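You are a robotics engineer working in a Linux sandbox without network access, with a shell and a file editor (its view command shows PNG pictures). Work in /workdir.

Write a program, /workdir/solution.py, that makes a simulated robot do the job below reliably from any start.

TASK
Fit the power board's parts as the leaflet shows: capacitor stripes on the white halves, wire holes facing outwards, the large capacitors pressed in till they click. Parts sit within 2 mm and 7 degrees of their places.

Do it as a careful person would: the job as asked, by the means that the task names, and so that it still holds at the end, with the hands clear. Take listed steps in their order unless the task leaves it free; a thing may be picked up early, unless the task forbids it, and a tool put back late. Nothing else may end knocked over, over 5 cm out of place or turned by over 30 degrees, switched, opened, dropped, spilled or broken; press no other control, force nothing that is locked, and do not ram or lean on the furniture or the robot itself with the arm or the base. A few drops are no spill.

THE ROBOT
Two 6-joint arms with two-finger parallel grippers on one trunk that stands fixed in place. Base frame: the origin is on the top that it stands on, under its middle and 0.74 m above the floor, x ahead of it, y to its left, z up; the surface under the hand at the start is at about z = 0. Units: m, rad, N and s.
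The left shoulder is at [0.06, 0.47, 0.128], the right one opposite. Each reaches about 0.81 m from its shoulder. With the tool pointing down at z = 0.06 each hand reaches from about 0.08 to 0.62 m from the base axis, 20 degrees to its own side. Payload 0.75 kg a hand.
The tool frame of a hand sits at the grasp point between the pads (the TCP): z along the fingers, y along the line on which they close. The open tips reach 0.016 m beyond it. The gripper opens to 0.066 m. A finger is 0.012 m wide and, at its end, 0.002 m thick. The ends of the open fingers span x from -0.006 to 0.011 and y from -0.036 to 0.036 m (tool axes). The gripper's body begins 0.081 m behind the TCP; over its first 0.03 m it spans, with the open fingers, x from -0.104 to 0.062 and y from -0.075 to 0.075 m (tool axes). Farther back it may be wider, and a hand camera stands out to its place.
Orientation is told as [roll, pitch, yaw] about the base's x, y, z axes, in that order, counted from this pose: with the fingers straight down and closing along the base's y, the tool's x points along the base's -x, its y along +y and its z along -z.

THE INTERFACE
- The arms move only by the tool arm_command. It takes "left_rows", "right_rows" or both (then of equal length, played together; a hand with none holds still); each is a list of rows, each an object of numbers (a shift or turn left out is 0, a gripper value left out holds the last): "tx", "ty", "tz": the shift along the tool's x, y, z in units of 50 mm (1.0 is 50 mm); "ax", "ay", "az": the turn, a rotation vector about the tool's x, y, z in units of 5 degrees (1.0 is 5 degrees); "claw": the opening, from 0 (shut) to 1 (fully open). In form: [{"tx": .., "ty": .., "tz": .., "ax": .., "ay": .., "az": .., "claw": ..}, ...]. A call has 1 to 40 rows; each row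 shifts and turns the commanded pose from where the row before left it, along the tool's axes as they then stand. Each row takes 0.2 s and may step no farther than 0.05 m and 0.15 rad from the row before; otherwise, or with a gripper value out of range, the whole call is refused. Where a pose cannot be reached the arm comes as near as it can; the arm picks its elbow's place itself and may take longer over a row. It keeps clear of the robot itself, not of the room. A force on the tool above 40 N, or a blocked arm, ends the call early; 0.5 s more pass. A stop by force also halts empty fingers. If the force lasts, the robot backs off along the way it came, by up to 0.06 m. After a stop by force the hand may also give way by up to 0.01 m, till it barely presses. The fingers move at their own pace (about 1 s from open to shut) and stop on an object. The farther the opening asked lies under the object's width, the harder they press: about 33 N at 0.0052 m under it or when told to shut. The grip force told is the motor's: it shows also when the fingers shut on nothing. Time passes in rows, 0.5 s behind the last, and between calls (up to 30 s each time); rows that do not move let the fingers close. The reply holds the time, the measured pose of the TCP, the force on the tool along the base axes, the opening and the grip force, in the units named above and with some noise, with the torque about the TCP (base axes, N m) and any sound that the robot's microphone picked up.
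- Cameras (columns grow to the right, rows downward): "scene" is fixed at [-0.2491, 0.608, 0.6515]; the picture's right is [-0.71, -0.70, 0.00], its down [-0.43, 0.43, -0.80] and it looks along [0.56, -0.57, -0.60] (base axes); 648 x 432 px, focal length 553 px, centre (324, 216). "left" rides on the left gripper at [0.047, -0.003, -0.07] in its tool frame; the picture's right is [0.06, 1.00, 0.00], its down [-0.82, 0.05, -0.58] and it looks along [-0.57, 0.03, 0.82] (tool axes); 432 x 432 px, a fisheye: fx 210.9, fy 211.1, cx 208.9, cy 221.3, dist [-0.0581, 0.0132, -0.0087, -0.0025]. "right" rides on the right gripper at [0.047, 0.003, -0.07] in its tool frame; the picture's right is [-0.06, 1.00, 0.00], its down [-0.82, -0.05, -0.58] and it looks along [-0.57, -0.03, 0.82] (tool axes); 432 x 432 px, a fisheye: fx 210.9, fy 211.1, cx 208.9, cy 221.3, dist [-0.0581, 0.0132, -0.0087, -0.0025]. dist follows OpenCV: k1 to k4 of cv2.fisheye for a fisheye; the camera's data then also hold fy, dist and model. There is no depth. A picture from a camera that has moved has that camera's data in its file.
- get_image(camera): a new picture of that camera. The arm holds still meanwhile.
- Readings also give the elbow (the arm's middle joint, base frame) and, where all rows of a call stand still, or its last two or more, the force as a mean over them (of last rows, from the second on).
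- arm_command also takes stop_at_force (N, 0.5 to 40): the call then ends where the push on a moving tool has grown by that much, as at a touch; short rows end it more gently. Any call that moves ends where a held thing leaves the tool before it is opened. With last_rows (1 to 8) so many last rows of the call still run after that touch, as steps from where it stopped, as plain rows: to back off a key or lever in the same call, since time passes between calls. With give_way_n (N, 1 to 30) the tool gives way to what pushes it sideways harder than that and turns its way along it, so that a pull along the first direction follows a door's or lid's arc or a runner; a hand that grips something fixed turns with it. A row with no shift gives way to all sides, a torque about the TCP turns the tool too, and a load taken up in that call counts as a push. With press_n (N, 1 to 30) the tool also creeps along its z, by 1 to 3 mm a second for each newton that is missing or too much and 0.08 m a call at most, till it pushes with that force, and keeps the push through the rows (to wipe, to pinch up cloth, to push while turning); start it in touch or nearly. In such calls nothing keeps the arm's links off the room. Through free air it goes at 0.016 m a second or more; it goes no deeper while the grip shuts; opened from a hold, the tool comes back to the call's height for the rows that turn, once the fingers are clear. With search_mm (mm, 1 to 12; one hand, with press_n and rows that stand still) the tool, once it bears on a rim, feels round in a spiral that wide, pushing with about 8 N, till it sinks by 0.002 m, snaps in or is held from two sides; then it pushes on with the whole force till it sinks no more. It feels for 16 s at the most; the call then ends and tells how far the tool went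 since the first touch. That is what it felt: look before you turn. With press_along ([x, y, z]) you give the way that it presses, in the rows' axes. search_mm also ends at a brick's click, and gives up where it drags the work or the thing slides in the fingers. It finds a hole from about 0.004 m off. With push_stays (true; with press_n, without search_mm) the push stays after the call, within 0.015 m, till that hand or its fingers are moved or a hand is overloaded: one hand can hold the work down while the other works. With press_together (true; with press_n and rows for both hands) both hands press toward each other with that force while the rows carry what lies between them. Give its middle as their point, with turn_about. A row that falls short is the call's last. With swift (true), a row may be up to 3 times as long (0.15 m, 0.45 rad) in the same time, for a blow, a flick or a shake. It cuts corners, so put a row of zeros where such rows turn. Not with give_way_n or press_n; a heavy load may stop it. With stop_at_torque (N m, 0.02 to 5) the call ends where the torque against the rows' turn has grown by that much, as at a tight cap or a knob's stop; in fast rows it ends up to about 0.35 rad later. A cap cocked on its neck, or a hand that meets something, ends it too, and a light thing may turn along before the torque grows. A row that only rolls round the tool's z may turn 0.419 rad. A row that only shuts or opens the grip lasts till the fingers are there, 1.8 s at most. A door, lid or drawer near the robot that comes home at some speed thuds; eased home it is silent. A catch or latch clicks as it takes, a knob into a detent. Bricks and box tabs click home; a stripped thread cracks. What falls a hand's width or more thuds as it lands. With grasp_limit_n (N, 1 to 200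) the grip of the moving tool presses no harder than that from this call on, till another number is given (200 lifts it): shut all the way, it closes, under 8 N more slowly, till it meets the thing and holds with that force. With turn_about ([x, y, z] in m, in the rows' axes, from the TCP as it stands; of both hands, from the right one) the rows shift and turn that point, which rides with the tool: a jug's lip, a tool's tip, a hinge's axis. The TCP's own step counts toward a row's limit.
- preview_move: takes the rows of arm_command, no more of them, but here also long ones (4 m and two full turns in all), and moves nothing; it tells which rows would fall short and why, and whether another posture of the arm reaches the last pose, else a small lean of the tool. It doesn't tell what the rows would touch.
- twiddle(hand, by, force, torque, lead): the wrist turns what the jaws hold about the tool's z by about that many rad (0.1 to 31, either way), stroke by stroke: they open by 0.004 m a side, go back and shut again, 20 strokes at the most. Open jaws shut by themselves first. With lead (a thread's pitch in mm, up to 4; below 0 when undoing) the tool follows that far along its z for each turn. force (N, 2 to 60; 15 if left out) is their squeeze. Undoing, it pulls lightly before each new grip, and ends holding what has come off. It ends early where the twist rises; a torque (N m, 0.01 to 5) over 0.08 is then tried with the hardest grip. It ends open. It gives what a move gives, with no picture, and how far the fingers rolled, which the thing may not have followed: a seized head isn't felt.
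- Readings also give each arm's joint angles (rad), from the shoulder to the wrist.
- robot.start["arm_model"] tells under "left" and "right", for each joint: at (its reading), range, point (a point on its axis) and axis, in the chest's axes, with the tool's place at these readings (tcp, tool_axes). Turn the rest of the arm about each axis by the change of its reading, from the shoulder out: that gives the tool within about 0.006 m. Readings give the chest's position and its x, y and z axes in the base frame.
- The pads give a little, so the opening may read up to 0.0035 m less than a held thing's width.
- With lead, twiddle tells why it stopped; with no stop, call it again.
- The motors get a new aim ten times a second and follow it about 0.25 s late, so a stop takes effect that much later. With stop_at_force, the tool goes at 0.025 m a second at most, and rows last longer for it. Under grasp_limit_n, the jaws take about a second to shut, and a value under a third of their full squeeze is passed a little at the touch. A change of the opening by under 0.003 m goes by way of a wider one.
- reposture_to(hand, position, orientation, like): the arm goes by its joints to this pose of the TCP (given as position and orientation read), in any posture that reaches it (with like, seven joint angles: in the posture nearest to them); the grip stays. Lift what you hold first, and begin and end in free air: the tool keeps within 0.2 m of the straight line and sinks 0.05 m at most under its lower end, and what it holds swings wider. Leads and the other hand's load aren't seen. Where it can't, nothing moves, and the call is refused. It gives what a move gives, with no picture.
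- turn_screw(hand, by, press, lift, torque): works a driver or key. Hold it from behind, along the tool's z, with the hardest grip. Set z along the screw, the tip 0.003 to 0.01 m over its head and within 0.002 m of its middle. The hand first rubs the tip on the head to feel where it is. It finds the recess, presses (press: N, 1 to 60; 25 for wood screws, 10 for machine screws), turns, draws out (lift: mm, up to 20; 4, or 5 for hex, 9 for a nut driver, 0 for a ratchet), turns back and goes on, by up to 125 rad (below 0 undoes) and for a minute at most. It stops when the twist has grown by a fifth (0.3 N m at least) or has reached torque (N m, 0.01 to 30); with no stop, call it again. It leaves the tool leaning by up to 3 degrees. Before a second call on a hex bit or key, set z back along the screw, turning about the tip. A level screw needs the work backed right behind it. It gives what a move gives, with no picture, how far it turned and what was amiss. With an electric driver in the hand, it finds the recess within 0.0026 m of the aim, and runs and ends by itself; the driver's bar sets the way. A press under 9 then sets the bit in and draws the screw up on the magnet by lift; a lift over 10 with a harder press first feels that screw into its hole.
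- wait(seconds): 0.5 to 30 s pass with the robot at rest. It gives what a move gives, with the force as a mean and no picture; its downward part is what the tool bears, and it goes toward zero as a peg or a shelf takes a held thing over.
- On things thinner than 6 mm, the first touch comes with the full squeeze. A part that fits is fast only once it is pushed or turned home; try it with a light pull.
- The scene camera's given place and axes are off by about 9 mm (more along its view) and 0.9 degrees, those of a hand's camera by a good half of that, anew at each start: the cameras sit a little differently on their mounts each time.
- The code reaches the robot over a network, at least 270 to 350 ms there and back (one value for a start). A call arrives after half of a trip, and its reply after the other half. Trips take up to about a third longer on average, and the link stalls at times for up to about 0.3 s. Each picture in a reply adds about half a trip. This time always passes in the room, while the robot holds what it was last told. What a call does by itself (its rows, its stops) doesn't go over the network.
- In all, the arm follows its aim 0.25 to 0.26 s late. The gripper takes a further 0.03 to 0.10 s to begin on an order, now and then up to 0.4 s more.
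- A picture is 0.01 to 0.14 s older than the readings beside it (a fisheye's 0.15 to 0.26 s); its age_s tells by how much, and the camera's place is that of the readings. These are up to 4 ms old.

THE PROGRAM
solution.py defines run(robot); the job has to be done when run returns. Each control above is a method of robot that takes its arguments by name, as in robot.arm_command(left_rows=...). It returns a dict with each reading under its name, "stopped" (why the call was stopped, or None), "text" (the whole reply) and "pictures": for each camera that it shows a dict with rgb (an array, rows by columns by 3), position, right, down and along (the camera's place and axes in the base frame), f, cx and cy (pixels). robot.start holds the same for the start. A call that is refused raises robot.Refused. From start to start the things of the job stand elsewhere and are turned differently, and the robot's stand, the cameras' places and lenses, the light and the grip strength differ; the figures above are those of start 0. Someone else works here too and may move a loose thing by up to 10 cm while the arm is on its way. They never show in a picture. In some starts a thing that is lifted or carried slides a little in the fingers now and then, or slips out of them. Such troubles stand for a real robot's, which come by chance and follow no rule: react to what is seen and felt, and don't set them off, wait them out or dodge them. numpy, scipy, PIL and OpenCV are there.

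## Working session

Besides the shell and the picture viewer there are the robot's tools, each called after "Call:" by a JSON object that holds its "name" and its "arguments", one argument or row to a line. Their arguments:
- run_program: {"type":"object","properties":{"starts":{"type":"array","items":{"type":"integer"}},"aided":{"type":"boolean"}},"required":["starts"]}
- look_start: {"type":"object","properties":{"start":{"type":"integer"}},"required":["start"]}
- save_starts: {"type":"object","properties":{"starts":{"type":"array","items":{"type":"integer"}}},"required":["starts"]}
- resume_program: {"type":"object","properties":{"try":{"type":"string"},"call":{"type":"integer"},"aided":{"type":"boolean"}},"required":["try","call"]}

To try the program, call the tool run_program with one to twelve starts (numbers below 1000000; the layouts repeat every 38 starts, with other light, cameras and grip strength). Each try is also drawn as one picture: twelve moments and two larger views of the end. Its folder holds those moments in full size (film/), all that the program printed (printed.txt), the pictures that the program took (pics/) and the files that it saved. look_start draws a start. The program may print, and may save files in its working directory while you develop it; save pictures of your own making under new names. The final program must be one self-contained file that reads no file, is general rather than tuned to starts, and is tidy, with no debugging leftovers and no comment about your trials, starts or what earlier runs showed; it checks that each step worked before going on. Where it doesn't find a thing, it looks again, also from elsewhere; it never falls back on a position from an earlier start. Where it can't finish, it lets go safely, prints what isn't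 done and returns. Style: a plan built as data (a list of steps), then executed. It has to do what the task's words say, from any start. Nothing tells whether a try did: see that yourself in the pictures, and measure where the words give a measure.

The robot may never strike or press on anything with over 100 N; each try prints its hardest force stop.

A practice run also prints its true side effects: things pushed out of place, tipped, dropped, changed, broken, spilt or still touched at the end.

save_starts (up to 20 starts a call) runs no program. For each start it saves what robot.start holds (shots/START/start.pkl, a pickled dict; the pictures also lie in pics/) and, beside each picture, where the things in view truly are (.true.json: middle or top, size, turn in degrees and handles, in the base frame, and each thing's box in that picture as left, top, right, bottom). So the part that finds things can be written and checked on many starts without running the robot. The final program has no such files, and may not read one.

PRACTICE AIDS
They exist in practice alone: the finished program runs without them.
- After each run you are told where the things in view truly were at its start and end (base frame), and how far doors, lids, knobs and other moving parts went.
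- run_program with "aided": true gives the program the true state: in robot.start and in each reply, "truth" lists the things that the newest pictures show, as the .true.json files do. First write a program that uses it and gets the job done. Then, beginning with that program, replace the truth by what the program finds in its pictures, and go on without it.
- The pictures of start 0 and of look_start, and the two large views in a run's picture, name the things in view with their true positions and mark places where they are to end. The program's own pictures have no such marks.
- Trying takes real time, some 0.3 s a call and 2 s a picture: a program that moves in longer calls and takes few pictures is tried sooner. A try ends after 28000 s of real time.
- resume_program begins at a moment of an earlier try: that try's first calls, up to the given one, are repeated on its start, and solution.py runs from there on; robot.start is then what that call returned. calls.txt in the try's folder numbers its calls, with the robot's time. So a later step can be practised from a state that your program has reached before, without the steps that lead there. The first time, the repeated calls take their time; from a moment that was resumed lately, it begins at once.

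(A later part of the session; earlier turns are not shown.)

```bash
cd /workdir; cat src/10_geometry* src/15_solids* src/20_view* src/30_kinematics*
```

```text
import itertools
import time
from dataclasses import dataclass, field
from functools import cached_property, lru_cache

import cv2
import numpy as np
from scipy.optimize import least_squares
from scipy.sparse import csr_array
from scipy.spatial import cKDTree

MM = 1e-3
DEG = np.pi / 180
UP = np.array([0.0, 0.0, 1.0])


# ---------------------------------------------------------------- geometry

def rx(a):
    c, s = np.cos(a), np.sin(a)
    return np.array([[1, 0, 0], [0, c, -s], [0, s, c]])


def ry(a):
    c, s = np.cos(a), np.sin(a)
    return np.array([[c, 0, s], [0, 1, 0], [-s, 0, c]])


def rz(a):
    c, s = np.cos(a), np.sin(a)
    return np.array([[c, -s, 0], [s, c, 0], [0, 0, 1]])


def turn(vector):
    """The rotation matrix of a rotation vector."""
    return cv2.Rodrigues(np.array(vector, float))[0]


def rotvec(R):
    """The rotation vector of a rotation matrix."""
    v = np.array([R[2, 1] - R[1, 2], R[0, 2] - R[2, 0], R[1, 0] - R[0, 1]]) / 2
    s, c = np.linalg.norm(v), (np.trace(R) - 1) / 2
    if s > 1e-6:
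        return v * (np.arctan2(s, c) / s)
    return v if c > 0 else cv2.Rodrigues(np.array(R, float))[0].ravel()


def pose(R=None, p=(0, 0, 0)):
    M = np.eye(4)
    if R is not None:
        M[:3, :3] = R
    M[:3, 3] = p
    return M


def shift(x=0.0, y=0.0, z=0.0):
    return pose(None, (x, y, z))


def inverse(M):
    return pose(M[:3, :3].T, -M[:3, :3].T @ M[:3, 3])


def from_twist(x):
    """The pose of six numbers: a rotation vector and a shift."""
    return pose(turn(x[:3]), x[3:6])


def to_twist(M):
    return np.concatenate([rotvec(M[:3, :3]), M[:3, 3]])


def moved(M, points):
    return np.asarray(points) @ M[:3, :3].T + M[:3, 3]


def unit(v):
    return v / np.maximum(np.linalg.norm(v, axis=-1, keepdims=True), 1e-12)


def blend(A, B, t):
    """The pose at the share t of the straight way from A to B."""
    R = A[:3, :3] @ turn(t * rotvec(A[:3, :3].T @ B[:3, :3]))
    return pose(R, A[:3, 3] * (1 - t) + B[:3, 3] * t)


def apart(A, B):
    """Distance and angle between two poses."""
    return np.linalg.norm(A[:3, 3] - B[:3, 3]), np.linalg.norm(rotvec(A[:3, :3].T @ B[:3, :3]))


DOWN = np.diag([-1.0, 1.0, -1.0])


def pointing(yaw=0.0, pitch=0.0, roll=0.0):
    """A tool orientation, counted from the fingers pointing straight down."""
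    return rz(yaw) @ ry(pitch) @ rx(roll) @ DOWN


# ---------------------------------------------------------------- solids

class Solids:
    """Convex bodies, each given by its corners and its faces' outward normals."""

    FAR = 0.06

    def __init__(self, corners=np.zeros((0, 16, 3)), normals=np.zeros((0, 10, 3))):
        self.corners, self.normals = corners, normals

    def __add__(self, other):
        return Solids(np.concatenate([self.corners, other.corners]), np.concatenate([self.normals, other.normals]))

    def __getitem__(self, index):
        return Solids(self.corners[index], self.normals[index])

    def at(self, M):
        return Solids(moved(M, self.corners), self.normals @ M[:3, :3].T)

    @cached_property
    def bounds(self):
        return self.corners.min(1), self.corners.max(1)

    @cached_property
    def offsets(self):
        return (self.normals @ self.corners.transpose(0, 2, 1)).max(2)

    def gap(self, other):
        """The least room between these bodies and those, never overrated; below 0 they overlap."""
        (low, high), (other_low, other_high) = self.bounds, other.bounds
        room = np.maximum(low[:, None] - other_high, other_low - high[:, None]).max(2)
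        i, j = np.nonzero(room < self.FAR)
        if not len(i):
            return self.FAR
        room = room[i, j]
        for a, m, b, n in ((self, i, other, j), (other, j, self, i)):
            beyond = (a.normals[m] @ b.corners[n].transpose(0, 2, 1)).min(2) - a.offsets[m]
            room = np.maximum(room, beyond.max(1))
        return min(room.min(), self.FAR)

    def in_cone(self, eye, along, slope):
        """Those of the bodies that may show in a cone of sight."""
        low, high = self.bounds
        way, radius = (low + high) / 2 - eye, np.linalg.norm(high - low, axis=1) / 2
        ahead = way @ along
        return self[np.linalg.norm(way - ahead[:, None] * along, axis=1) < ahead * slope + radius * np.hypot(1, slope)]

    def first_hit(self, eye, directions):
        """How far rays from the eye go till they meet a body."""
        first = np.full(len(directions), np.inf)
        for normals, offsets in zip(self.normals, self.offsets):
            slope = normals @ directions.T
            ahead = (offsets - normals @ eye)[:, None] / np.where(abs(slope) < 1e-9, 1e-9, slope)
            enter, leave = np.where(slope <= -1e-9, ahead, 0).max(0), np.where(slope > -1e-9, ahead, np.inf).min(0)
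            first = np.where(enter < leave, np.minimum(enter, first), first)
        return first


def prism(bottom, top):
    """The body between two polygons of four or eight corners (mm)."""
    bottom, top = np.array(bottom) * MM, np.array(top) * MM
    corners = np.vstack([bottom, top])
    sides = np.cross(np.roll(top, 1, 0) - bottom, np.roll(bottom, 1, 0) - top)
    ends = [np.cross(p[len(p) // 2] - p[0], p[-1] - p[1]) for p in (bottom, top)]
    normals = unit(np.vstack([sides, *ends]))
    on_faces = np.vstack([(bottom + top) / 2, bottom.mean(0), top.mean(0)])
    normals *= np.sign(((on_faces - corners.mean(0)) * normals).sum(1))[:, None]
    return Solids(np.resize(corners, (1, 16, 3)), np.resize(normals, (1, 10, 3)))


def rectangle(x, y, z):
    return [(x[0], y[0], z), (x[1], y[0], z), (x[1], y[1], z), (x[0], y[1], z)]


def box(x, y, z):
    """A box from its spans in mm."""
    return prism(rectangle(x, y, z[0]), rectangle(x, y, z[1]))


def column(radius, z):
    """An eight-sided body round a cylinder on the z axis (mm)."""
    angles = (np.arange(8) + 0.5) * np.pi / 4
    ring = np.c_[np.cos(angles), np.sin(angles), 0 * angles] * radius * 1.05
    return prism(ring + UP * z[0], ring + UP * z[1])


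def together(solids):
    return sum(solids, Solids())


# ---------------------------------------------------------------- pictures

class View:
    """A picture with its lens and its camera's pose."""

    WIDEST = 1.35
    CIRCLE = 205

    def __init__(self, data):
        self.rgb = np.asarray(data["rgb"], np.uint8)
        self.focal = np.array([data["f"], data.get("fy", data["f"])])
        self.centre = np.array([data["cx"], data["cy"]])
        self.dist = np.array(data["dist"]) if data.get("model") == "fisheye" else None
        u, _, v = np.linalg.svd(np.array([data["right"], data["down"], data["along"]]).T)
        self.told = pose(u @ v, data["position"])
        self.pose = self.told
        self.arm = None
        self.joints = None
        self.blockers, self.clear = Solids(), None

    @cached_property
    def grey(self):
        """The colour of the bare table in this picture."""
        pixels = self.rgb[::5, ::5].reshape(-1, 3) + 1.0
        plain = (np.ptp(np.log(pixels), axis=1) < 0.15) & (pixels[:, 1] > 70)
        return np.median(pixels[plain], 0) if plain.sum() > 50 else np.full(3, 140.0)

    def _bent(self, t):
        u, k = t * t, self.dist
        return t * (1 + u * (k[0] + u * (k[1] + u * (k[2] + u * k[3]))))

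    def pixels(self, points, camera=None):
        camera = self.pose if camera is None else camera
        X = (points - camera[:3, 3]) @ camera[:3, :3]
        if self.dist is None:
            return X[..., :2] / np.maximum(X[..., 2:], 1e-6) * self.focal + self.centre
        r = np.maximum(np.hypot(X[..., 0], X[..., 1]), 1e-12)
        bent = self._bent(np.minimum(np.arctan2(r, X[..., 2]), self.WIDEST))
        return X[..., :2] * (bent / r)[..., None] * self.focal + self.centre

    def rays(self, uv, camera=None):
        camera = self.pose if camera is None else camera
        m = (np.asarray(uv, float) - self.centre) / self.focal
        r = np.maximum(np.hypot(m[..., 0], m[..., 1]), 1e-12)
        if self.dist is None:
            t = np.arctan(r)
        else:
            table = np.linspace(0, self.WIDEST, 400)
            t = np.interp(r, self._bent(table), table)
        local = np.concatenate([m * (np.sin(t) / r)[..., None], np.cos(t)[..., None]], -1)
        return local @ camera[:3, :3].T

    def shows(self, uv):
        """Whether these pixels lie in the picture and inside the lens' circle."""
        inside = ((uv > 2) & (uv < np.array(self.rgb.shape[1::-1]) - 3)).all(-1)
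        return inside if self.dist is None else inside & (np.linalg.norm(uv - self.centre, axis=-1) < self.CIRCLE)

    def block(self, solids):
        """Adds things that block the sight."""
        self.blockers, self.clear = self.blockers + solids, None

    def worth(self, points):
        """How good this picture is for points on the table: best from near by and from above, and unblocked."""
        if self.clear is None:
            uv = np.stack(np.meshgrid(*(np.arange(0, n, 4) + 1.5 for n in self.rgb.shape[1::-1])), -1)
            tall = self.blockers[self.blockers.bounds[1][:, 2] > 0.035]
            free = np.isinf(tall.first_hit(self.pose[:3, 3], self.rays(uv).reshape(-1, 3))).reshape(uv.shape[:2])
            self.clear = cv2.erode((free & self.shows(uv)).astype(np.float32), np.ones((5, 5)))
        way = points - self.pose[:3, 3]
        squared = (way * way).sum(-1)
        return sample(self.clear, (self.pixels(points) - 1.5) / 4) * way[..., 2] ** 4 / squared ** 3 * (squared < 0.42 ** 2)

    def on_level(self, uv, height):
        """Where these pixels' rays meet a level plane."""
        d, eye = self.rays(uv), self.pose[:3, 3]
        return eye + d * ((height - eye[2]) / np.minimum(d[..., 2], -1e-3))[..., None]


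def sample(image, uv):
    """The image's values at an array of pixel places."""
    flat = np.asarray(uv, np.float32).reshape(-1, 2)
    n = len(flat)
    grid = np.zeros((max(1, -(-n // 1024)) * 1024, 2), np.float32)
    grid[:n] = flat
    values = cv2.remap(image, grid.reshape(-1, 1024, 2), None, cv2.INTER_LINEAR)
    return values.reshape((-1,) + image.shape[2:])[:n].reshape(uv.shape[:-1] + image.shape[2:])


# ---------------------------------------------------------------- kinematics

SIDE = {"left": 1.0, "right": -1.0}
ELBOW_OFFSET, UPPER_ARM, FOREARM, HAND = 0.05955, 0.3, 0.3, 0.19974
JOINT_LOW = np.array([-3.054, -1.815, 0.035, -3.054, -1.833, -3.054])
JOINT_HIGH = np.array([3.054, 1.222, 3.107, 3.054, 2.199, 3.054])
EASY_LOW = np.array([-1.5, -1.2, 0.42, -2.6, 0.25, -2.96])
EASY_HIGH = np.array([2.2, 1.17, 3.0, 2.6, 2.13, 2.96])

# A finger's cross sections from its tip back: z, span in x and span in y from its pad (mm).
FINGER = [(16, (0, 10), (0, 2)), (0, (-6, 12), (0.5, 7.5)), (-35, (-22, 17), (2, 20)),
          (-52, (-30, 30), (3, 25)), (-80, (-27, 27), (3, 25))]
PALM = (box((-34, 34), (-75, 75), (-112, -77)) + box((30, 62), (-15, 15), (-118, -64))
        + box((-112, -30), (-24, 24), (-142, -86)) + column(42, (-225, -110)))
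FOREARM_BODY = column(36, (-35, 310))
UPPER_ARM_BODY = box((-30, 30), (-35, 35), (0, 270)) + box((-30, 100), (-48, 48), (255, 335))
BASE_BODY = column(100, (-128, -112)) + column(68, (-112, 30)) + box((-200, -60), (-50, 50), (-128, -80))
FINGER_BODY = together(prism(rectangle(x0, y0, z0), rectangle(x1, y1, z1))
                       for (z0, x0, y0), (z1, x1, y1) in zip(FINGER, FINGER[1:]))
PAD = np.array([0.004, 0.0, 0.009])


def fingers(opening):
    one = FINGER_BODY.at(shift(y=opening / 2))
    return one + one.at(np.diag([1.0, -1, 1, 1]))


def hand(opening):
    return fingers(opening) + PALM


class Kinematics:
    """One arm's joints and tool, as its motors tell them and as they truly lie."""

    SPREAD = np.repeat([0.02, 0.003, 0.04, 0.04, 0.012, 0.005, 0.004], 3)

    def __init__(self, side, start):
        self.side, self.sign = side, -SIDE[side]
        model = start["arm_model"][side]
        chest = np.array(start["chest position"])
        self.shoulder = chest + model["point"][1]
        self.base = BASE_BODY.at(shift(*self.shoulder))
        tool = self.nominal(np.array(model["at"])[[0, 1, 3, 4, 5, 6]])
        self.told_mount = inverse(tool) @ View(start["pictures"][side]).told
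        self.set_errors(np.zeros(len(self.SPREAD)))

    def set_errors(self, x):
        """Takes the errors of the stand (6), the joints (6), the camera's mount (6) and sag (3)."""
        self.errors = x
        self.stand = shift(*self.shoulder) @ from_twist(x[:6]) @ shift(*-self.shoulder)
        self.mount = self.told_mount @ from_twist(x[12:18])

    def chain(self, q):
        """The nominal poses of the tool, the forearm and the upper arm."""
        upper = rz(self.sign * q[0]) @ ry(q[1])
        elbow = self.shoulder + upper @ [ELBOW_OFFSET, 0, UPPER_ARM]
        fore = upper @ ry(q[2])
        wrist = elbow + fore[:, 2] * FOREARM
        R = fore @ rz(self.sign * q[3]) @ ry(q[4]) @ rz(self.sign * q[5])
        return pose(R, wrist + R[:, 2] * HAND), pose(fore, elbow), pose(upper, self.shoulder)

    def nominal(self, q):
        return self.chain(q)[0]

    def nominal_joints(self, tool):
        """The joints for a nominal tool pose, or None beyond the arm's length."""
        w = tool[:3, 3] - tool[:3, 2] * HAND - self.shoulder
        upper, bend = np.hypot(ELBOW_OFFSET, UPPER_ARM), np.arctan2(ELBOW_OFFSET, UPPER_ARM)
        c = (w @ w - upper ** 2 - FOREARM ** 2) / (2 * upper * FOREARM)
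        if abs(c) > 1:
            return None
        waist, elbow = np.arctan2(w[1], w[0]), np.arccos(c)
        lift = np.arctan2(np.hypot(w[0], w[1]), w[2])
        lift -= np.arctan2(FOREARM * np.sin(elbow), upper + FOREARM * c)
        X = (rz(waist) @ ry(lift + elbow)).T @ tool[:3, :3]
        return np.array([self.sign * waist, lift - bend, elbow + bend,
                         self.sign * np.arctan2(X[1, 2], X[0, 2]),
                         np.arccos(np.clip(X[2, 2], -1, 1)),
                         self.sign * np.arctan2(X[2, 1], -X[2, 0])])

    @staticmethod
    def load(q):
        """The moments of the arm's weight on the shoulder, the elbow and the wrist, roughly."""
        fore = q[1] + q[2]
        wrist = np.sin(fore) * np.cos(q[4]) + np.cos(fore) * np.sin(q[4]) * np.cos(q[3])
        return np.array([np.sin(q[1] + 0.2) + 0.6 * np.sin(fore), np.sin(fore), wrist])

    def joint_errors(self, q):
        """How far the links lie from the motors' angles."""
        errors = self.errors[6:12].copy()
        errors[[1, 2, 4]] += self.errors[18:21] * self.load(q)
        return errors

    def tool(self, q):
        return self.stand @ self.nominal(q + self.joint_errors(q))

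    def camera(self, q):
        return self.tool(q) @ self.mount

    def joints(self, tool):
        """The motors' angles that bring the tool truly to this pose, or None."""
        q = self.nominal_joints(inverse(self.stand) @ tool)
        if q is None:
            return None
        q = q - self.joint_errors(q - self.errors[6:12])
        q[5] = (q[5] + np.pi) % (2 * np.pi) - np.pi
        return q

    def reach(self, tool):
        """Like joints, but only well within the joints' ranges and clear of straight postures."""
        q = self.joints(tool)
        return q if q is not None and np.all(q > EASY_LOW) and np.all(q < EASY_HIGH) else None

    def bodies(self, q, carried):
        """What the tool carries, with the forearm, and apart from them the upper arm."""
        tool, fore, upper = (self.stand @ M for M in self.chain(q + self.joint_errors(q)))
        return carried.at(tool) + FOREARM_BODY.at(fore), UPPER_ARM_BODY.at(upper)
```

```bash
cd /workdir; cat src/35_arm* src/37_travel* src/40_board*
```

```text
# ---------------------------------------------------------------- motion

FULL_OPENING = 0.066
ROW_SHIFT, ROW_TURN = 0.048, 0.145
STILL = {"tx": 0.0}


class Arm(Kinematics):
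    """Drives one arm. The aims lead the motors by as much as friction and weight hold them back."""

    FRICTION = np.array([0.002, 0.012, 0.008, 0.0035, 0.003, 0.003])
    SCATTER = np.array([0.0017, 0.003, 0.003, 0.0025, 0.0025, 0.0025])
    SAG = np.array([0.010, 0.0, 0.0])

    def __init__(self, side, robot):
        super().__init__(side, robot.start)
        self.robot = robot
        self.bias = np.zeros(6)
        self.read(robot.start)
        self.aim = self.at.copy()
        self.take_aim()

    def read(self, reply):
        roll, pitch, yaw = reply[self.side + "_orientation"]
        self.at = self.nominal_joints(pose(pointing(yaw, pitch, roll), reply[self.side + "_position"]))
        self.opening = reply[self.side + "_grip_width"]
        self.reply = reply

    def take_aim(self):
        """Sets the aim to where the arm is, so that later rows count from a known pose."""
        told = {key: self.reply[f"{self.side}_{key}"] for key in ("position", "orientation")}
        try:
            reply = self.robot.reposture_to(hand=self.side, like=self.reply[self.side + "_joint angles"], **told)
        except self.robot.Refused:
            return
        self.aim = self.at.copy()
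        self.read(reply)

    def here(self):
        return self.tool(self.at)

    def look(self):
        view = View(self.robot.get_image(camera=self.side)["pictures"][self.side])
        self.at = self.nominal_joints(view.told @ inverse(self.told_mount))
        view.arm, view.joints, view.opening = self, self.at, self.opening
        view.pose = self.camera(self.at)
        return view

    def rows(self, aims):
        """The rows that take the aim through these joint angles."""
        rows, before = [], self.nominal(self.aim)
        for q in aims:
            goal = self.nominal(q)
            distance, angle = apart(before, goal)
            count = int(max(distance / ROW_SHIFT, angle / ROW_TURN)) + 1
            for after in [blend(before, goal, (i + 1) / count) for i in range(count)]:
                step = to_twist(inverse(before) @ after) / np.repeat([5 * DEG, 0.05], 3)
                rows.append(dict(zip(("ax", "ay", "az", "tx", "ty", "tz"), step.tolist())))
                before = after
            self.aim = q
        return rows

    def send(self, rows, **options):
        for i in range(0, len(rows), 40):
            self.read(self.robot.arm_command(**{self.side + "_rows": rows[i:i + 40]}, **options))
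            reply = self.reply
            if reply["stopped"] or "press_n" in options:
                self.take_aim()
                break
        return reply

    def follow(self, path, opening=None, rest=0, free=True, **options):
        """Moves the motors along a path of joint angles. A joint that is not to move keeps its aim."""
        aims, aim, before, asked = [], self.aim, self.at, np.zeros(6, bool)
        for q in path:
            moving = abs(q - before) > 0.0005
            lead = self.bias + self.FRICTION * np.sign(q - before)
            lead[[1, 2, 4]] -= self.SAG * self.load(q)
            aim, before = np.where(moving, q + lead, aim), np.where(moving, q, before)
            aims.append(aim)
            asked |= moving
        rows = self.rows(aims) + [STILL] * rest
        if opening is not None:
            rows[0]["claw"] = min(opening / FULL_OPENING, 1.0)
        reply = self.send(rows, **options)
        if free and not reply["stopped"]:
            self.bias = np.clip(self.bias + 0.5 * asked * (before - self.at), -0.025, 0.025)
        return reply

    def grip(self, opening, **options):
        return self.send([{"claw": min(opening / FULL_OPENING, 1.0)}], **options)

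    def correction(self, goal, tip, tolerance, loose=()):
        """The miss of a frame that rides on the tool, in tolerances, and the joint steps that mend it best.

        Every joint that moves adds scatter, so as few move as need be. Loose joints are left to a later move.
        """
        def miss(q):
            now = self.tool(q) @ tip
            return np.r_[rotvec(goal[:3, :3] @ now[:3, :3].T), goal[:3, 3] - now[:3, 3]] / tolerance

        error = miss(self.at)
        J = np.stack([(error - miss(self.at + d)) / 1e-5 for d in np.eye(6) * 1e-5], 1)
        options = []
        for chosen in itertools.product((False, True), repeat=6):
            used = np.array(chosen)
            if used[list(loose)].all():
                step = np.zeros(6)
                step[used] = np.linalg.lstsq(J[:, used], error, rcond=None)[0]
                left = np.linalg.norm(error - J @ step)
                step[list(loose)], used[list(loose)] = 0, False
                options.append((np.hypot(left, np.linalg.norm((J * self.SCATTER)[:, used])), step))
        return options[0][0], min(options[1:], key=lambda option: option[0])[1]

    def settle(self, goal, tolerance, tip=np.eye(4), loose=(), tries=5):
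        """Brings the tool, or a frame that rides on it, to a pose near by. Tells whether it got there."""
        for _ in range(tries):
            miss, step = self.correction(goal, tip, tolerance, loose)
            if miss < 1:
                return True
            self.follow([self.at + step], rest=1)
        return self.correction(goal, tip, tolerance, loose)[0] < 1

    def joint_line(self, start, goal, pace=0.88):
        """Joint angles from start to goal, a row apart."""
        tools = [self.nominal(start + (goal - start) * t) for t in np.linspace(0, 1, 9)]
        steps = np.array([apart(a, b) for a, b in zip(tools, tools[1:])]) / [ROW_SHIFT, ROW_TURN]
        count = int(8 * steps.max() / pace) + 1
        return [start + (goal - start) * (i + 1) / count for i in range(count)]

    def straight_line(self, start, goal, step=0.02):
        """Joint angles that carry the tool straight from one pose to another."""
        distance, angle = apart(start, goal)
        count = int(max(distance / step, angle / 0.12)) + 1
        return [self.joints(blend(start, goal, (i + 1) / count)) for i in range(count)]


def within(degrees, sideways, height):
    """A tolerance for Arm.settle, from degrees and millimetres."""
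    return np.array([degrees * DEG] * 3 + [sideways * MM] * 2 + [height * MM])


# ---------------------------------------------------------------- ways through the room

TABLE = box((-1500, 1500), (-1500, 1500), (-300, 0))
POST = column(52, (0, 85)) + prism(rectangle((-30, 30), (-30, 30), 60), rectangle((-190, -110), (-40, 40), 560))
ROOMY = 0.02


def clearance(arm, q, carried, obstacles):
    """The room that an arm in this posture has to the obstacles and to itself."""
    front, upper = arm.bodies(q, carried)
    return min(front.gap(obstacles), front[:-1].gap(upper + arm.base))


def is_clear(arm, stops, carried, obstacles):
    """Whether the way through these postures keeps its distance, which may shrink towards its ends."""
    way = [stops[0]] + [q for a, b in zip(stops, stops[1:]) for q in arm.joint_line(a, b, 0.4)]
    first, last = (clearance(arm, q, carried, obstacles) - MM for q in (way[0], way[-1]))
    order = np.random.default_rng(0).permutation(len(way))
    return all(clearance(arm, way[i], carried, obstacles)
               > min(ROOMY, first + 0.003 * i, last + 0.003 * (len(way) - 1 - i)) for i in order)


def ways_out(arm, q):
    """Postures that lie above or behind a posture."""
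    tool = arm.tool(q)
    poses = [shift(z=up) @ tool for up in (0.04, 0.09, 0.16)] + [tool @ shift(z=-back) for back in (0.05, 0.12)]
    raised = [q - [0, lift, 0, 0, 0, 0] for lift in (0.15, 0.35) if q[1] - lift > EASY_LOW[1]]
    return [p for p in map(arm.reach, poses) if p is not None] + raised


def find_way(arm, goal, carried, obstacles):
    """A clear way from the arm's posture to another, as postures a row apart, or None."""
    def length(stops):
        return sum(np.linalg.norm((b - a) * [2, 2, 1.5, 0.8, 1, 0.8]) + 0.03 for a, b in zip(stops, stops[1:]))

    outs = [[]] + [[q] for q in ways_out(arm, arm.at)]
    ins = [[]] + [[q] for q in ways_out(arm, goal)]
    options = sorted(([arm.at, *a, *b, goal] for a in outs for b in ins), key=length)
    rng = np.random.default_rng(0)
    detours = []
    for stops in options * 4:
        middle = (arm.at + goal) / 2 + rng.normal(size=6) * [0.3, 0.25, 0.25, 0.3, 0.3, 0.8] - [0, 0.3, 0, 0, 0, 0]
        half = len(stops) // 2
        detours.append([*stops[:half], np.clip(middle, EASY_LOW, EASY_HIGH), *stops[half:]])
    for stops in options + sorted(detours, key=length):
        if is_clear(arm, stops, carried, obstacles):
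            return [q for a, b in zip(stops, stops[1:]) for q in arm.joint_line(a, b)]
    return None


# ---------------------------------------------------------------- the board

BOARD_TOP = 0.022

# Each part's pins, in mm from its middle, in its own axes.
PINS = {
    "film capacitor": [(-11.1, 0), (11.1, 0)],
    "buzzer": [(-3.8, 0), (3.8, 0)],
    "screw terminal": [(-7.62, 0), (0, 0), (7.62, 0)],
    "choke": [(-5, 0), (5, 0)],
    "small capacitor": [(-3.75, 0), (3.75, 0)],
    "power relay": [(-3.78, 11), (3.78, 11), (0, -11)],
    "transformer": [(-12.5, -10), (-12.5, 10), (12.5, -5), (12.5, 5)],
    "heat sink": [(-13.4, 0), (-5.45, -4), (0, -4), (5.45, -4), (13.4, 0)],
    "large capacitor": [(-5, 0), (5, 0)],
}

# The leaflet, in its order: part, place on the board (mm) and turn (degrees). A capacitor's
# stripe is on its +x, a terminal's wire holes on its -y, a relay's bar on its +y.
LEAFLET = [
    ("film capacitor", -72, -14, 0),
    ("buzzer", 82, 0, 0),
    ("screw terminal", -80, -52, 0),
    ("screw terminal", -38, -52, 0),
    ("choke", -26, -4, 0),
    ("small capacitor", 12, 0, 90),
    ("small capacitor", 48, 0, -90),
    ("power relay", 2, -42, 0),
    ("power relay", 38, -42, 0),
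    ("power relay", 74, -42, 0),
    ("transformer", -70, 32, 0),
    ("heat sink", 72, 42, 0),
    ("large capacitor", -16, 40, 0),
    ("large capacitor", 26, 40, 0),
]


def pin_points(name):
    return np.array([(x, y, 0) for x, y in PINS[name]]) * MM


def place_pose(x, y, degrees):
    return pose(rz(degrees * DEG), (x * MM, y * MM, 0))


HOLES = np.vstack([moved(place_pose(*place), pin_points(name)) for name, *place in LEAFLET])


def board_guesses(view):
    """Poses of green patches on the table that have about the board's size, the likeliest first."""
    step = 0.003
    xs, ys = np.arange(-0.05, 0.7, step), np.arange(-0.5, 0.5, step)
    grid = np.stack(np.broadcast_arrays(xs, ys[:, None], BOARD_TOP), -1)
    red, green, blue = np.moveaxis(sample(view.rgb.astype(np.float32), view.pixels(grid)), -1, 0)
    mask = ((green > 1.2 * red + 5) & (green > 1.1 * blue + 5)).astype(np.uint8)
    mask = cv2.morphologyEx(cv2.morphologyEx(mask, cv2.MORPH_CLOSE, np.ones((3, 3))), cv2.MORPH_OPEN, np.ones((3, 3)))
    guesses = []
    for outline in cv2.findContours(mask, cv2.RETR_EXTERNAL, cv2.CHAIN_APPROX_SIMPLE)[0]:
        (x, y), (length, width), angle = cv2.minAreaRect(outline)
        if length < width:
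            length, width, angle = width, length, angle + 90
        misfit = np.hypot(length * step - 0.2, width * step - 0.13)
        if misfit < 0.07:
            middle = (xs[0] + x * step, ys[0] + y * step, BOARD_TOP)
            guesses += [(misfit, pose(rz((angle % 180 - half) * DEG), middle)) for half in (180, 0)]
    return [M for _, M in sorted(guesses, key=lambda guess: guess[0])]


def hole_candidates(view, camera, scale, reach):
    """Points of the board's plane that look like the holes' golden rings, for a camera's pose in the board's frame."""
    xs, ys = (np.arange(-r, r, 1 / scale) for r in reach)
    plane = np.stack([*np.meshgrid(xs, ys), np.zeros((len(ys), len(xs)))], -1) * MM
    flat = sample(view.rgb.astype(np.float32), view.pixels(plane, camera))
    flat /= view.grey.astype(np.float32)
    g = np.arange(-5 * scale, 5 * scale + 1) / scale
    r = np.hypot(*np.meshgrid(g, g))
    core, ring, around = (np.exp(-((r - radius) / 0.75) ** 2) for radius in (0, 1.7, 3.4))
    core, ring, around = (kernel / kernel.sum() for kernel in (core, ring, around))
    gold = cv2.filter2D(flat @ np.float32([2, 1, -3]), -1, ring - around)
    score = gold + cv2.filter2D(flat[..., 0], -1, ring - core)
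    peak = (score == cv2.dilate(score, np.ones((4 * scale + 1,) * 2))) & (gold > 0.08)
    i, j = np.nonzero(peak[1:-1, 1:-1])
    best = np.argsort(-score[i + 1, j + 1])[:80]
    i, j = i[best] + 1, j[best] + 1

    def between(before, after):
        return (before - after) / np.minimum(before - 2 * score[i, j] + after, -1e-9) / 2 / scale

    x = xs[j] + between(score[i, j - 1], score[i, j + 1])
    y = ys[i] + between(score[i - 1, j], score[i + 1, j])
    return np.c_[x, y, 0 * x] * MM


def fit_camera(view, camera, points, uv):
    """The camera's pose that shows these points at these pixels, and the fit's information."""
    for _ in range(6):
        now = view.pixels(points, camera)
        J = np.stack([(view.pixels(points, camera @ from_twist(d)) - now).ravel() / 1e-6
                      for d in np.eye(6) * 1e-6], 1)
        miss = np.linalg.norm(uv - now, axis=1)
        weight = np.repeat(1 / (1 + (miss / max(0.25, 2 * np.median(miss))) ** 2), 2)
        information = J.T @ (J * weight[:, None]) + np.eye(6)
        camera = camera @ from_twist(np.linalg.solve(information, J.T @ (weight * (uv - now).ravel())))
    return camera, information / 0.15 ** 2


def match_holes(view, camera, found, guess, tolerances):
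    """Pairs holes with candidates ever more tightly. Gives the camera, information and count."""
    uv, information, count = view.pixels(found, camera), None, 0
    for tolerance in tolerances:
        distance, index = cKDTree(found).query(guess)
        paired = distance < tolerance * MM
        count = paired.sum()
        if count < 7:
            return camera, None, 0
        camera, information = fit_camera(view, camera, HOLES[paired], uv[index[paired]])
        d = view.rays(uv, camera)
        found, guess = camera[:3, 3] - d * (camera[2, 3] / d[:, 2:]), HOLES
    return camera, information, count


def register_board(view, camera, doubt):
    """The camera's pose in the board's frame, from a guess that is off by up to doubt (m)."""
    if doubt > 0.002:
        found = hole_candidates(view, camera, 2, np.array([100, 65]) + doubt / MM)
        if len(found) < 7:
            return camera, None, 0
        tree, options = cKDTree(found), []
        wide = doubt > 0.015
        for angle in np.arange(-12, 13, 2) * DEG if wide else (-2 * DEG, 0, 2 * DEG):
            for size in (0.88, 0.92, 0.96, 1, 1.04, 1.08, 1.13) if wide else (0.96, 1, 1.04):
                pattern = size * HOLES @ rz(angle).T
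                moves = (found[:, None] - pattern).reshape(-1, 3)
                moves = moves[np.linalg.norm(moves, axis=1) < doubt]
                if len(moves):
                    votes = cKDTree(moves).query_ball_point(moves, 0.0025, return_length=True)
                    guess = pattern + moves[votes.argmax()]
                    options.append((np.exp(-(tree.query(guess)[0] / 0.0025) ** 2).sum(), guess))
        options.sort(key=lambda option: -option[0])
        tried = [match_holes(view, camera, found, guess, (3.5, 3, 2.5, 2, 1.2, 0.8))
                 for _, guess in options[:6]]
        camera, information, count = max(tried, key=lambda t: t[2], default=(camera, None, 0))
        if not count:
            return camera, None, 0
    found = hole_candidates(view, camera, 3, (95, 60))
    return match_holes(view, camera, found, HOLES, (2, 1, 0.7))


class Calibration:
    """Finds the board's pose and both arms' errors from the hand cameras' views of the board."""

    UNSTEADY = np.diag(np.repeat([0.001, 0.0002], 3) ** 2)

    def __init__(self, arms, board):
        self.arms, self.board, self.sightings = arms, board, []

    def add(self, view, doubt, least=17):
        camera, information, count = register_board(view, inverse(self.board) @ view.pose, doubt)
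        if count < least:
            return False
        root = np.linalg.cholesky(np.linalg.inv(np.linalg.inv(information) + self.UNSTEADY)).T
        self.sightings.append((view.arm, view.joints, inverse(camera), root))
        self.solve()
        return True

    def solve(self):
        def misses(x):
            self._set(x)
            back = inverse(self.board)
            seen = [root @ to_twist(from_board @ back @ arm.camera(q))
                    for arm, q, from_board, root in self.sightings]
            return np.concatenate(seen + [arm.errors / arm.SPREAD for arm in self.arms])

        yaw = rotvec(self.board[:3, :3])[2]
        x = np.concatenate([[*self.board[:2, 3], yaw]] + [arm.errors for arm in self.arms])
        self.fit = least_squares(misses, x, loss="soft_l1", f_scale=2.5, x_scale=0.01, max_nfev=12, ftol=1e-4)
        self._set(self.fit.x)

    def _set(self, x):
        self.board = pose(rz(x[2]), (x[0], x[1], BOARD_TOP))
        for arm, errors in zip(self.arms, np.split(x[3:], len(self.arms))):
            arm.set_errors(errors.copy())
```

```bash
cd /workdir; cat src/45_models* src/46_kinds*
```

```text
# ---------------------------------------------------------------- what the parts look like

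PIN_LENGTH = 6.0
AXES = np.eye(3)
ROUND = np.array([rz(a) for a in np.arange(24) * 15 * DEG])
CUBE = np.array([R for R in (AXES[list(order)] * signs for order in itertools.permutations(range(3))
                             for signs in itertools.product((1, -1), repeat=3)) if np.linalg.det(R) > 0])
FOLD, CONTOUR, MARK, PIN = range(4)

# Each colour beside the table's grey: mean and scatter of log brightness, log red/green and
# log blue/green, and how much it tells when it is found.
COLOURS = {
    "yellow": ((0.0, 0.14, -0.8), (0.6, 0.12, 0.35), 1.0),
    "sky": ((-0.25, -0.42, 0.22), (0.55, 0.22, 0.12), 1.0),
    "blue": ((-0.45, -0.35, 0.42), (0.55, 0.24, 0.2), 1.0),
    "purple": ((-0.45, 0.38, 0.68), (0.55, 0.25, 0.35), 1.0),
    "copper": ((-0.9, 0.58, -0.55), (0.65, 0.28, 0.33), 1.0),
    "black": ((-1.6, 0.04, 0.0), (0.72, 0.2, 0.14), 0.7),
    "cream": ((0.3, 0.035, -0.075), (0.6, 0.07, 0.06), 0.3),
    "label": ((0.4, 0.02, -0.01), (0.35, 0.1, 0.1), 0.3),
    "pale": ((0.1, 0.02, -0.02), (0.45, 0.12, 0.12), 0.4),
    "silver": ((-0.1, 0.0, 0.0), (0.5, 0.1, 0.1), 0.4),
    "bright": ((0.55, 0.03, -0.06), (0.26, 0.08, 0.08), 0.0),
    "pink": ((0.15, 0.23, 0.0), (0.5, 0.075, 0.07), 0.0),
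    "steel blue": ((0.05, -0.14, 0.12), (0.5, 0.055, 0.06), 0.0),
    "socket": ((-0.4, -0.03, 0.02), (1.1, 0.17, 0.11), 1.0),
}


def spread_over(low, high, spacing):
    """The middles of about equal pieces of a span."""
    count = max(1, round((high - low) / spacing))
    return low + (np.arange(count) + 0.5) * (high - low) / count


class Model:
    """A thing's edges and coloured surfaces, put together in mm from boxes, drums, marks and pins."""

    def __init__(self, spacing=3.0):
        self.spacing = spacing
        self.boxes, self.drums, self.lines, self.spots = [], [], [], []

    def line(self, points, directions, lengths, normals, sort):
        """Adds edge points between faces with these two normals."""
        rows = np.zeros((len(points), 14))
        rows[:, :3], rows[:, 3:6], rows[:, 6:9], rows[:, 9:12] = points, directions, *normals
        rows[:, 12], rows[:, 13] = lengths, sort
        self.lines.append(rows)

    def edge(self, start, end, normals, sort=MARK):
        start, end = np.array(start, float), np.array(end, float)
        length = np.linalg.norm(end - start)
        shares = spread_over(0, length, self.spacing / (1 + (sort == PIN))) / length
        self.line(start + shares[:, None] * (end - start), unit(end - start), length / len(shares), normals, sort)

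    def circle(self, radius, z, facing, x=0.0, rim=False):
        angles = spread_over(0, 2 * np.pi, min(self.spacing / radius, 0.8))
        out = np.c_[np.cos(angles), np.sin(angles), 0 * angles]
        normals = facing * UP, out if rim else facing * UP
        self.line(out * radius + (x, 0, z), np.cross(UP, out), 2 * np.pi * radius / len(out), normals, FOLD if rim else MARK)

    def surface(self, points, normals, area, colour):
        self.spots += [[*p, *n, area / len(points), colour] for p, n in zip(*np.broadcast_arrays(points, normals))]

    def paint(self, covered, colour):
        for spot in self.spots:
            if covered(np.array(spot[:3]), np.array(spot[3:6])):
                spot[7] = colour

    def box(self, x, y, z, colour):
        spans = np.array([x, y, z], float)
        self.boxes.append(spans)
        for a, b, c in ((0, 1, 2), (1, 2, 0), (2, 0, 1)):
            for i, j in itertools.product((0, 1), repeat=2):
                corner = AXES[a] * spans[a, i] + AXES[b] * spans[b, j]
                self.edge(*(corner + AXES[c] * end for end in spans[c]), (AXES[a] * (2 * i - 1), AXES[b] * (2 * j - 1)), FOLD)
            grid = [AXES[b] * u + AXES[c] * v for u in spread_over(*spans[b], self.spacing)
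                    for v in spread_over(*spans[c], self.spacing)]
            for i in (0, 1):
                area = np.ptp(spans[b]) * np.ptp(spans[c])
                self.surface(np.array(grid) + AXES[a] * spans[a, i], AXES[a] * (2 * i - 1), area, colour)
        return self

    def drum(self, radius, z, colour):
        self.drums.append((radius, *z))
        out = ROUND[:, :, 0]
        for height in spread_over(*z, self.spacing):
            self.surface(out * radius + UP * height, out, 2 * np.pi * radius * np.ptp(z) / len(spread_over(*z, self.spacing)), colour)
        for height, facing in zip(z, (-1, 1)):
            self.circle(radius, height, facing, rim=True)
            self.surface(UP[None] * height, UP * facing, np.pi * 1.5 ** 2, colour)
            for r in spread_over(1.5, radius, self.spacing):
                self.surface(out[::1 if r > 5 else 3] * r + UP * height, UP * facing, 2 * np.pi * r * self.spacing, colour)
        return self

    def patch(self, x, y, z, facing, colour):
        """A rectangular mark on a face: one of the three spans is a single number."""
        spans = np.array([np.broadcast_to(span, 2) for span in (x, y, z)], float)
        a = np.argmin(np.ptp(spans, axis=1))
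        b, c, normal = (a + 1) % 3, (a + 2) % 3, AXES[a] * facing
        corners = [AXES[a] * spans[a, 0] + AXES[b] * spans[b, i] + AXES[c] * spans[c, j]
                   for i, j in ((0, 0), (1, 0), (1, 1), (0, 1))]
        for start, end in zip(corners, corners[1:] + corners[:1]):
            self.edge(start, end, (normal, normal))
        self.paint(lambda p, n: n @ normal > 0.9 and np.all((p > spans[:, 0] - 0.6) & (p < spans[:, 1] + 0.6)), None)
        grid = [AXES[a] * spans[a, 0] + AXES[b] * u + AXES[c] * v
                for u in spread_over(*spans[b], self.spacing) for v in spread_over(*spans[c], self.spacing)]
        self.surface(np.array(grid), normal, np.ptp(spans[b]) * np.ptp(spans[c]), colour)
        return self

    def dot(self, radius, z, colour, x=0.0):
        """A round mark on a top face."""
        self.circle(radius, z, 1, x)
        self.paint(lambda p, n: n[2] > 0.9 and np.linalg.norm(p - (x, 0, z)) < radius + 0.4, colour)
        return self

    def stripe(self, radii, z, degrees, colour):
        """A stripe up a drum's +x side and over its shoulder."""
        for out in (rz(sign * degrees * DEG)[:, 0] for sign in (-1, 1)):
            self.edge(*(out * radii[1] + UP * height for height in z), (out, out))
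            self.edge(*(out * radius + UP * z[1] for radius in radii), (UP, UP))
        self.paint(lambda p, n: p[2] > z[0] and p[0] > np.cos(degrees * DEG) * np.hypot(p[0], p[1]), colour)
        return self

    def pins(self, places):
        for x, y in places:
            self.edge((x, y, -0.5), (x, y, 0.5 - PIN_LENGTH), (0 * UP, 0 * UP), PIN)
        return self

    @cached_property
    def edges(self):
        """Points, directions, the two faces' normals, lengths and sorts, without buried points."""
        rows = np.vstack(self.lines)
        rows = rows[~self.covered(rows[:, :3] + 0.6 * (rows[:, 6:9] + rows[:, 9:12]), 0 * UP)].astype(np.float32)
        return rows[:, :3], rows[:, 3:6], rows[:, 6:9], rows[:, 9:12], rows[:, 12], rows[:, 13].astype(int)

    @cached_property
    def faces(self):
        """The surfaces' points, normals, areas and colour numbers, without buried points."""
        rows = np.array([spot[:7] + [list(COLOURS).index(spot[7])] for spot in self.spots if spot[7]], np.float32)
        rows = rows[~self.covered(rows[:, :3] + 0.6 * rows[:, 3:6], 0 * UP)]
        return rows[:, :3], rows[:, 3:6], rows[:, 6], rows[:, 7].astype(int)

    def covered(self, points, ways):
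        """Whether the ways that start at these points pass through the thing."""
        ways = np.where(abs(ways) < 1e-6, np.float32(1e-6), ways)
        hit = False
        for spans in self.boxes:
            near, far = ((spans[:, i].astype(np.float32) + inset - points) / ways for i, inset in ((0, 0.3), (1, -0.3)))
            low, high = np.minimum(near, far), np.maximum(near, far)
            enter = np.maximum(np.maximum(low[..., 0], low[..., 1]), np.maximum(low[..., 2], 0))
            hit = hit | (enter < np.minimum(np.minimum(high[..., 0], high[..., 1]), np.minimum(high[..., 2], 1)))
        (x, y, z), (u, v, w) = np.moveaxis(points, -1, 0), np.moveaxis(ways, -1, 0)
        for radius, bottom, top in self.drums:
            speed = u * u + v * v
            nearest = -(x * u + y * v) / speed
            half = np.sqrt(np.maximum(nearest ** 2 - (x * x + y * y - (radius - 0.3) ** 2) / speed, 0))
            near, far = (bottom + 0.3 - z) / w, (top - 0.3 - z) / w
            enter = np.maximum(np.maximum(nearest - half, np.minimum(near, far)), 0)
            hit = hit | (enter < np.minimum(np.minimum(nearest + half, np.maximum(near, far)), 1))
        return hit

    def outline(self, eyes):
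        """The edges as seen from these eyes (mm): points, directions, lengths, sorts, and which are in sight."""
        points, directions, first, second, lengths, sorts = self.edges
        grazing = np.linalg.norm(eyes, axis=1)[:, None] * np.where(sorts == MARK, 0.22, 0.06)
        first, second = (eyes @ n.T > (points * n).sum(1) + grazing for n in (first, second))
        points, directions, lengths = [np.broadcast_to(points, (len(eyes), *points.shape))], [directions], [lengths]
        facing, sorts = [first | second | (sorts == PIN)], [sorts + (first != second)]
        for radius, bottom, top in self.drums:
            heights = spread_over(bottom, top, self.spacing)
            half = np.arccos(np.minimum(radius / np.maximum(np.hypot(eyes[:, 0], eyes[:, 1]), 1e-6), 1))
            angles = np.repeat(np.arctan2(eyes[:, 1], eyes[:, 0])[:, None] + half[:, None] * [-1, 1], len(heights), 1)
            ring = np.broadcast_arrays(radius * np.cos(angles), radius * np.sin(angles), np.tile(heights, 2))
            points.append(np.stack(ring, -1).astype(np.float32))
            directions.append(np.tile(UP, (2 * len(heights), 1)))
            lengths.append(np.full(2 * len(heights), (top - bottom) / len(heights)))
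            facing.append(np.broadcast_to(half[:, None] > 0, angles.shape))
            sorts.append(np.full(angles.shape, CONTOUR))
        points = np.concatenate(points, 1)
        seen = np.concatenate(facing, 1) & ~self.covered(points, eyes[:, None] - points)
        return points, np.concatenate(directions), np.concatenate(lengths), np.concatenate(sorts, 1), seen


def capacitor(radius, height, colour):
    model = Model().drum(radius, (0, height), colour).stripe((0.72 * radius, radius), (3.5, height), 29, "pale")
    return model.dot(0.72 * radius, height, "silver")


def terminal():
    model = Model(2.5).box((-11.4, 11.4), (-5.8, 5.8), (0, 16.8), "sky")
    for x in (-7.62, 0, 7.62):
        model.dot(2.5, 16.8, None, x).patch((x - 2.1, x + 2.1), -5.8, (3.3, 9.7), -1, "socket")
    return model


def heat_sink():
    model = Model(4).box((-17, 17), (-1.6, 1.6), (0, 37.6), "black").box((-8, 8), (-6.3, -1.6), (2.4, 22.4), "black")
    for x in (-16.8, -10.2, 10.2, 16.8):
        model.box((x - 0.6, x + 0.6), (-6.3, 6.3), (0, 37.6), "black")
    return model.patch((-2.2, 2.2), -6.3, (14.3, 18.7), -1, "silver")


def transformer():
    model = Model(4).box((-20.1, 20.1), (-17.1, 17.1), (0, 21.8), "blue").box((-13.4, 13.4), (-15, 15), (21.8, 27.9), "blue")
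    return model.patch((-10.9, 10.9), (-12.4, 12.4), 27.9, 1, "label").patch((-19.3, -15), (-13.4, 13.4), 21.8, 1, "yellow")


MODELS = {
    "film capacitor": Model().box((-13, 13), (-5.3, 5.3), (0, 18.9), "yellow"),
    "buzzer": Model(2.5).drum(8.8, (0, 13.7), "black").dot(1.5, 13.7, "silver"),
    "screw terminal": terminal(),
    "choke": Model().drum(9.9, (0, 3), "black").drum(9.2, (3, 19), "copper").drum(9.9, (19, 21.9), "black"),
    "small capacitor": capacitor(7.9, 24.7, "purple"),
    "power relay": Model().box((-6.4, 6.4), (-14.5, 14.5), (0, 24.8), "cream").patch((-5.1, 5.1), (9, 12.6), 24.8, 1, "black"),
    "transformer": transformer(),
    "heat sink": heat_sink(),
    "large capacitor": capacitor(12.3, 39.7, "black"),
}


class Kind:
    """One sort of part. Its frame lies in the middle of its underside, with the pins along -z."""

    def __init__(self, name):
        self.name, self.pins = name, pin_points(name)
        self.model = MODELS[name].pins(PINS[name])
        self.round = not self.model.boxes
        corners = np.array([[(-r, r), (-r, r), z] for r, *z in self.model.drums] + self.model.boxes)
        low, high = corners[..., 0].min(0), corners[..., 1].max(0)
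        self.size, self.middle = (high - low) * MM, (high + low) / 2 * MM
        self.radius = np.linalg.norm(self.size) / 2
        self.shoulder = self.size[2] if self.round else self.model.boxes[0][2, 1] * MM
        spans = [(self.pins[:, i].min() / MM - 0.7, self.pins[:, i].max() / MM + 0.7) for i in (0, 1)]
        self.body = column(high[0], (0, high[2])) if self.round else box(*zip(low, high))
        self.solids = self.body + box(*spans, (-PIN_LENGTH, 0))

    def lowest(self, R):
        """How far the part reaches below its middle in each of these turns."""
        up = R[:, 2]
        reach = abs(up) @ self.size / 2
        if self.round:
            reach = np.hypot(up[:, 0], up[:, 1]) * self.size[0] / 2 + abs(up[:, 2]) * self.size[2] / 2
        return np.maximum(reach, (up @ (self.middle + UP * PIN_LENGTH * MM - self.pins).T).max(1))


KINDS = {name: Kind(name) for name in MODELS}


class Part:
    """A part with its pose: in the room, or in the tool frame of the arm that holds it."""

    def __init__(self, kind, pose):
        self.kind, self.pose, self.holder, self.place, self.odds = kind, pose, None, None, {}

    @property
    def loose(self):
        return self.holder is None and self.place is None

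    @property
    def certainty(self):
        return self.odds[self.kind.name]

    @property
    def centre(self):
        return moved(self.pose, self.kind.middle)

    def solids(self):
        return self.kind.solids.at(self.pose)
```

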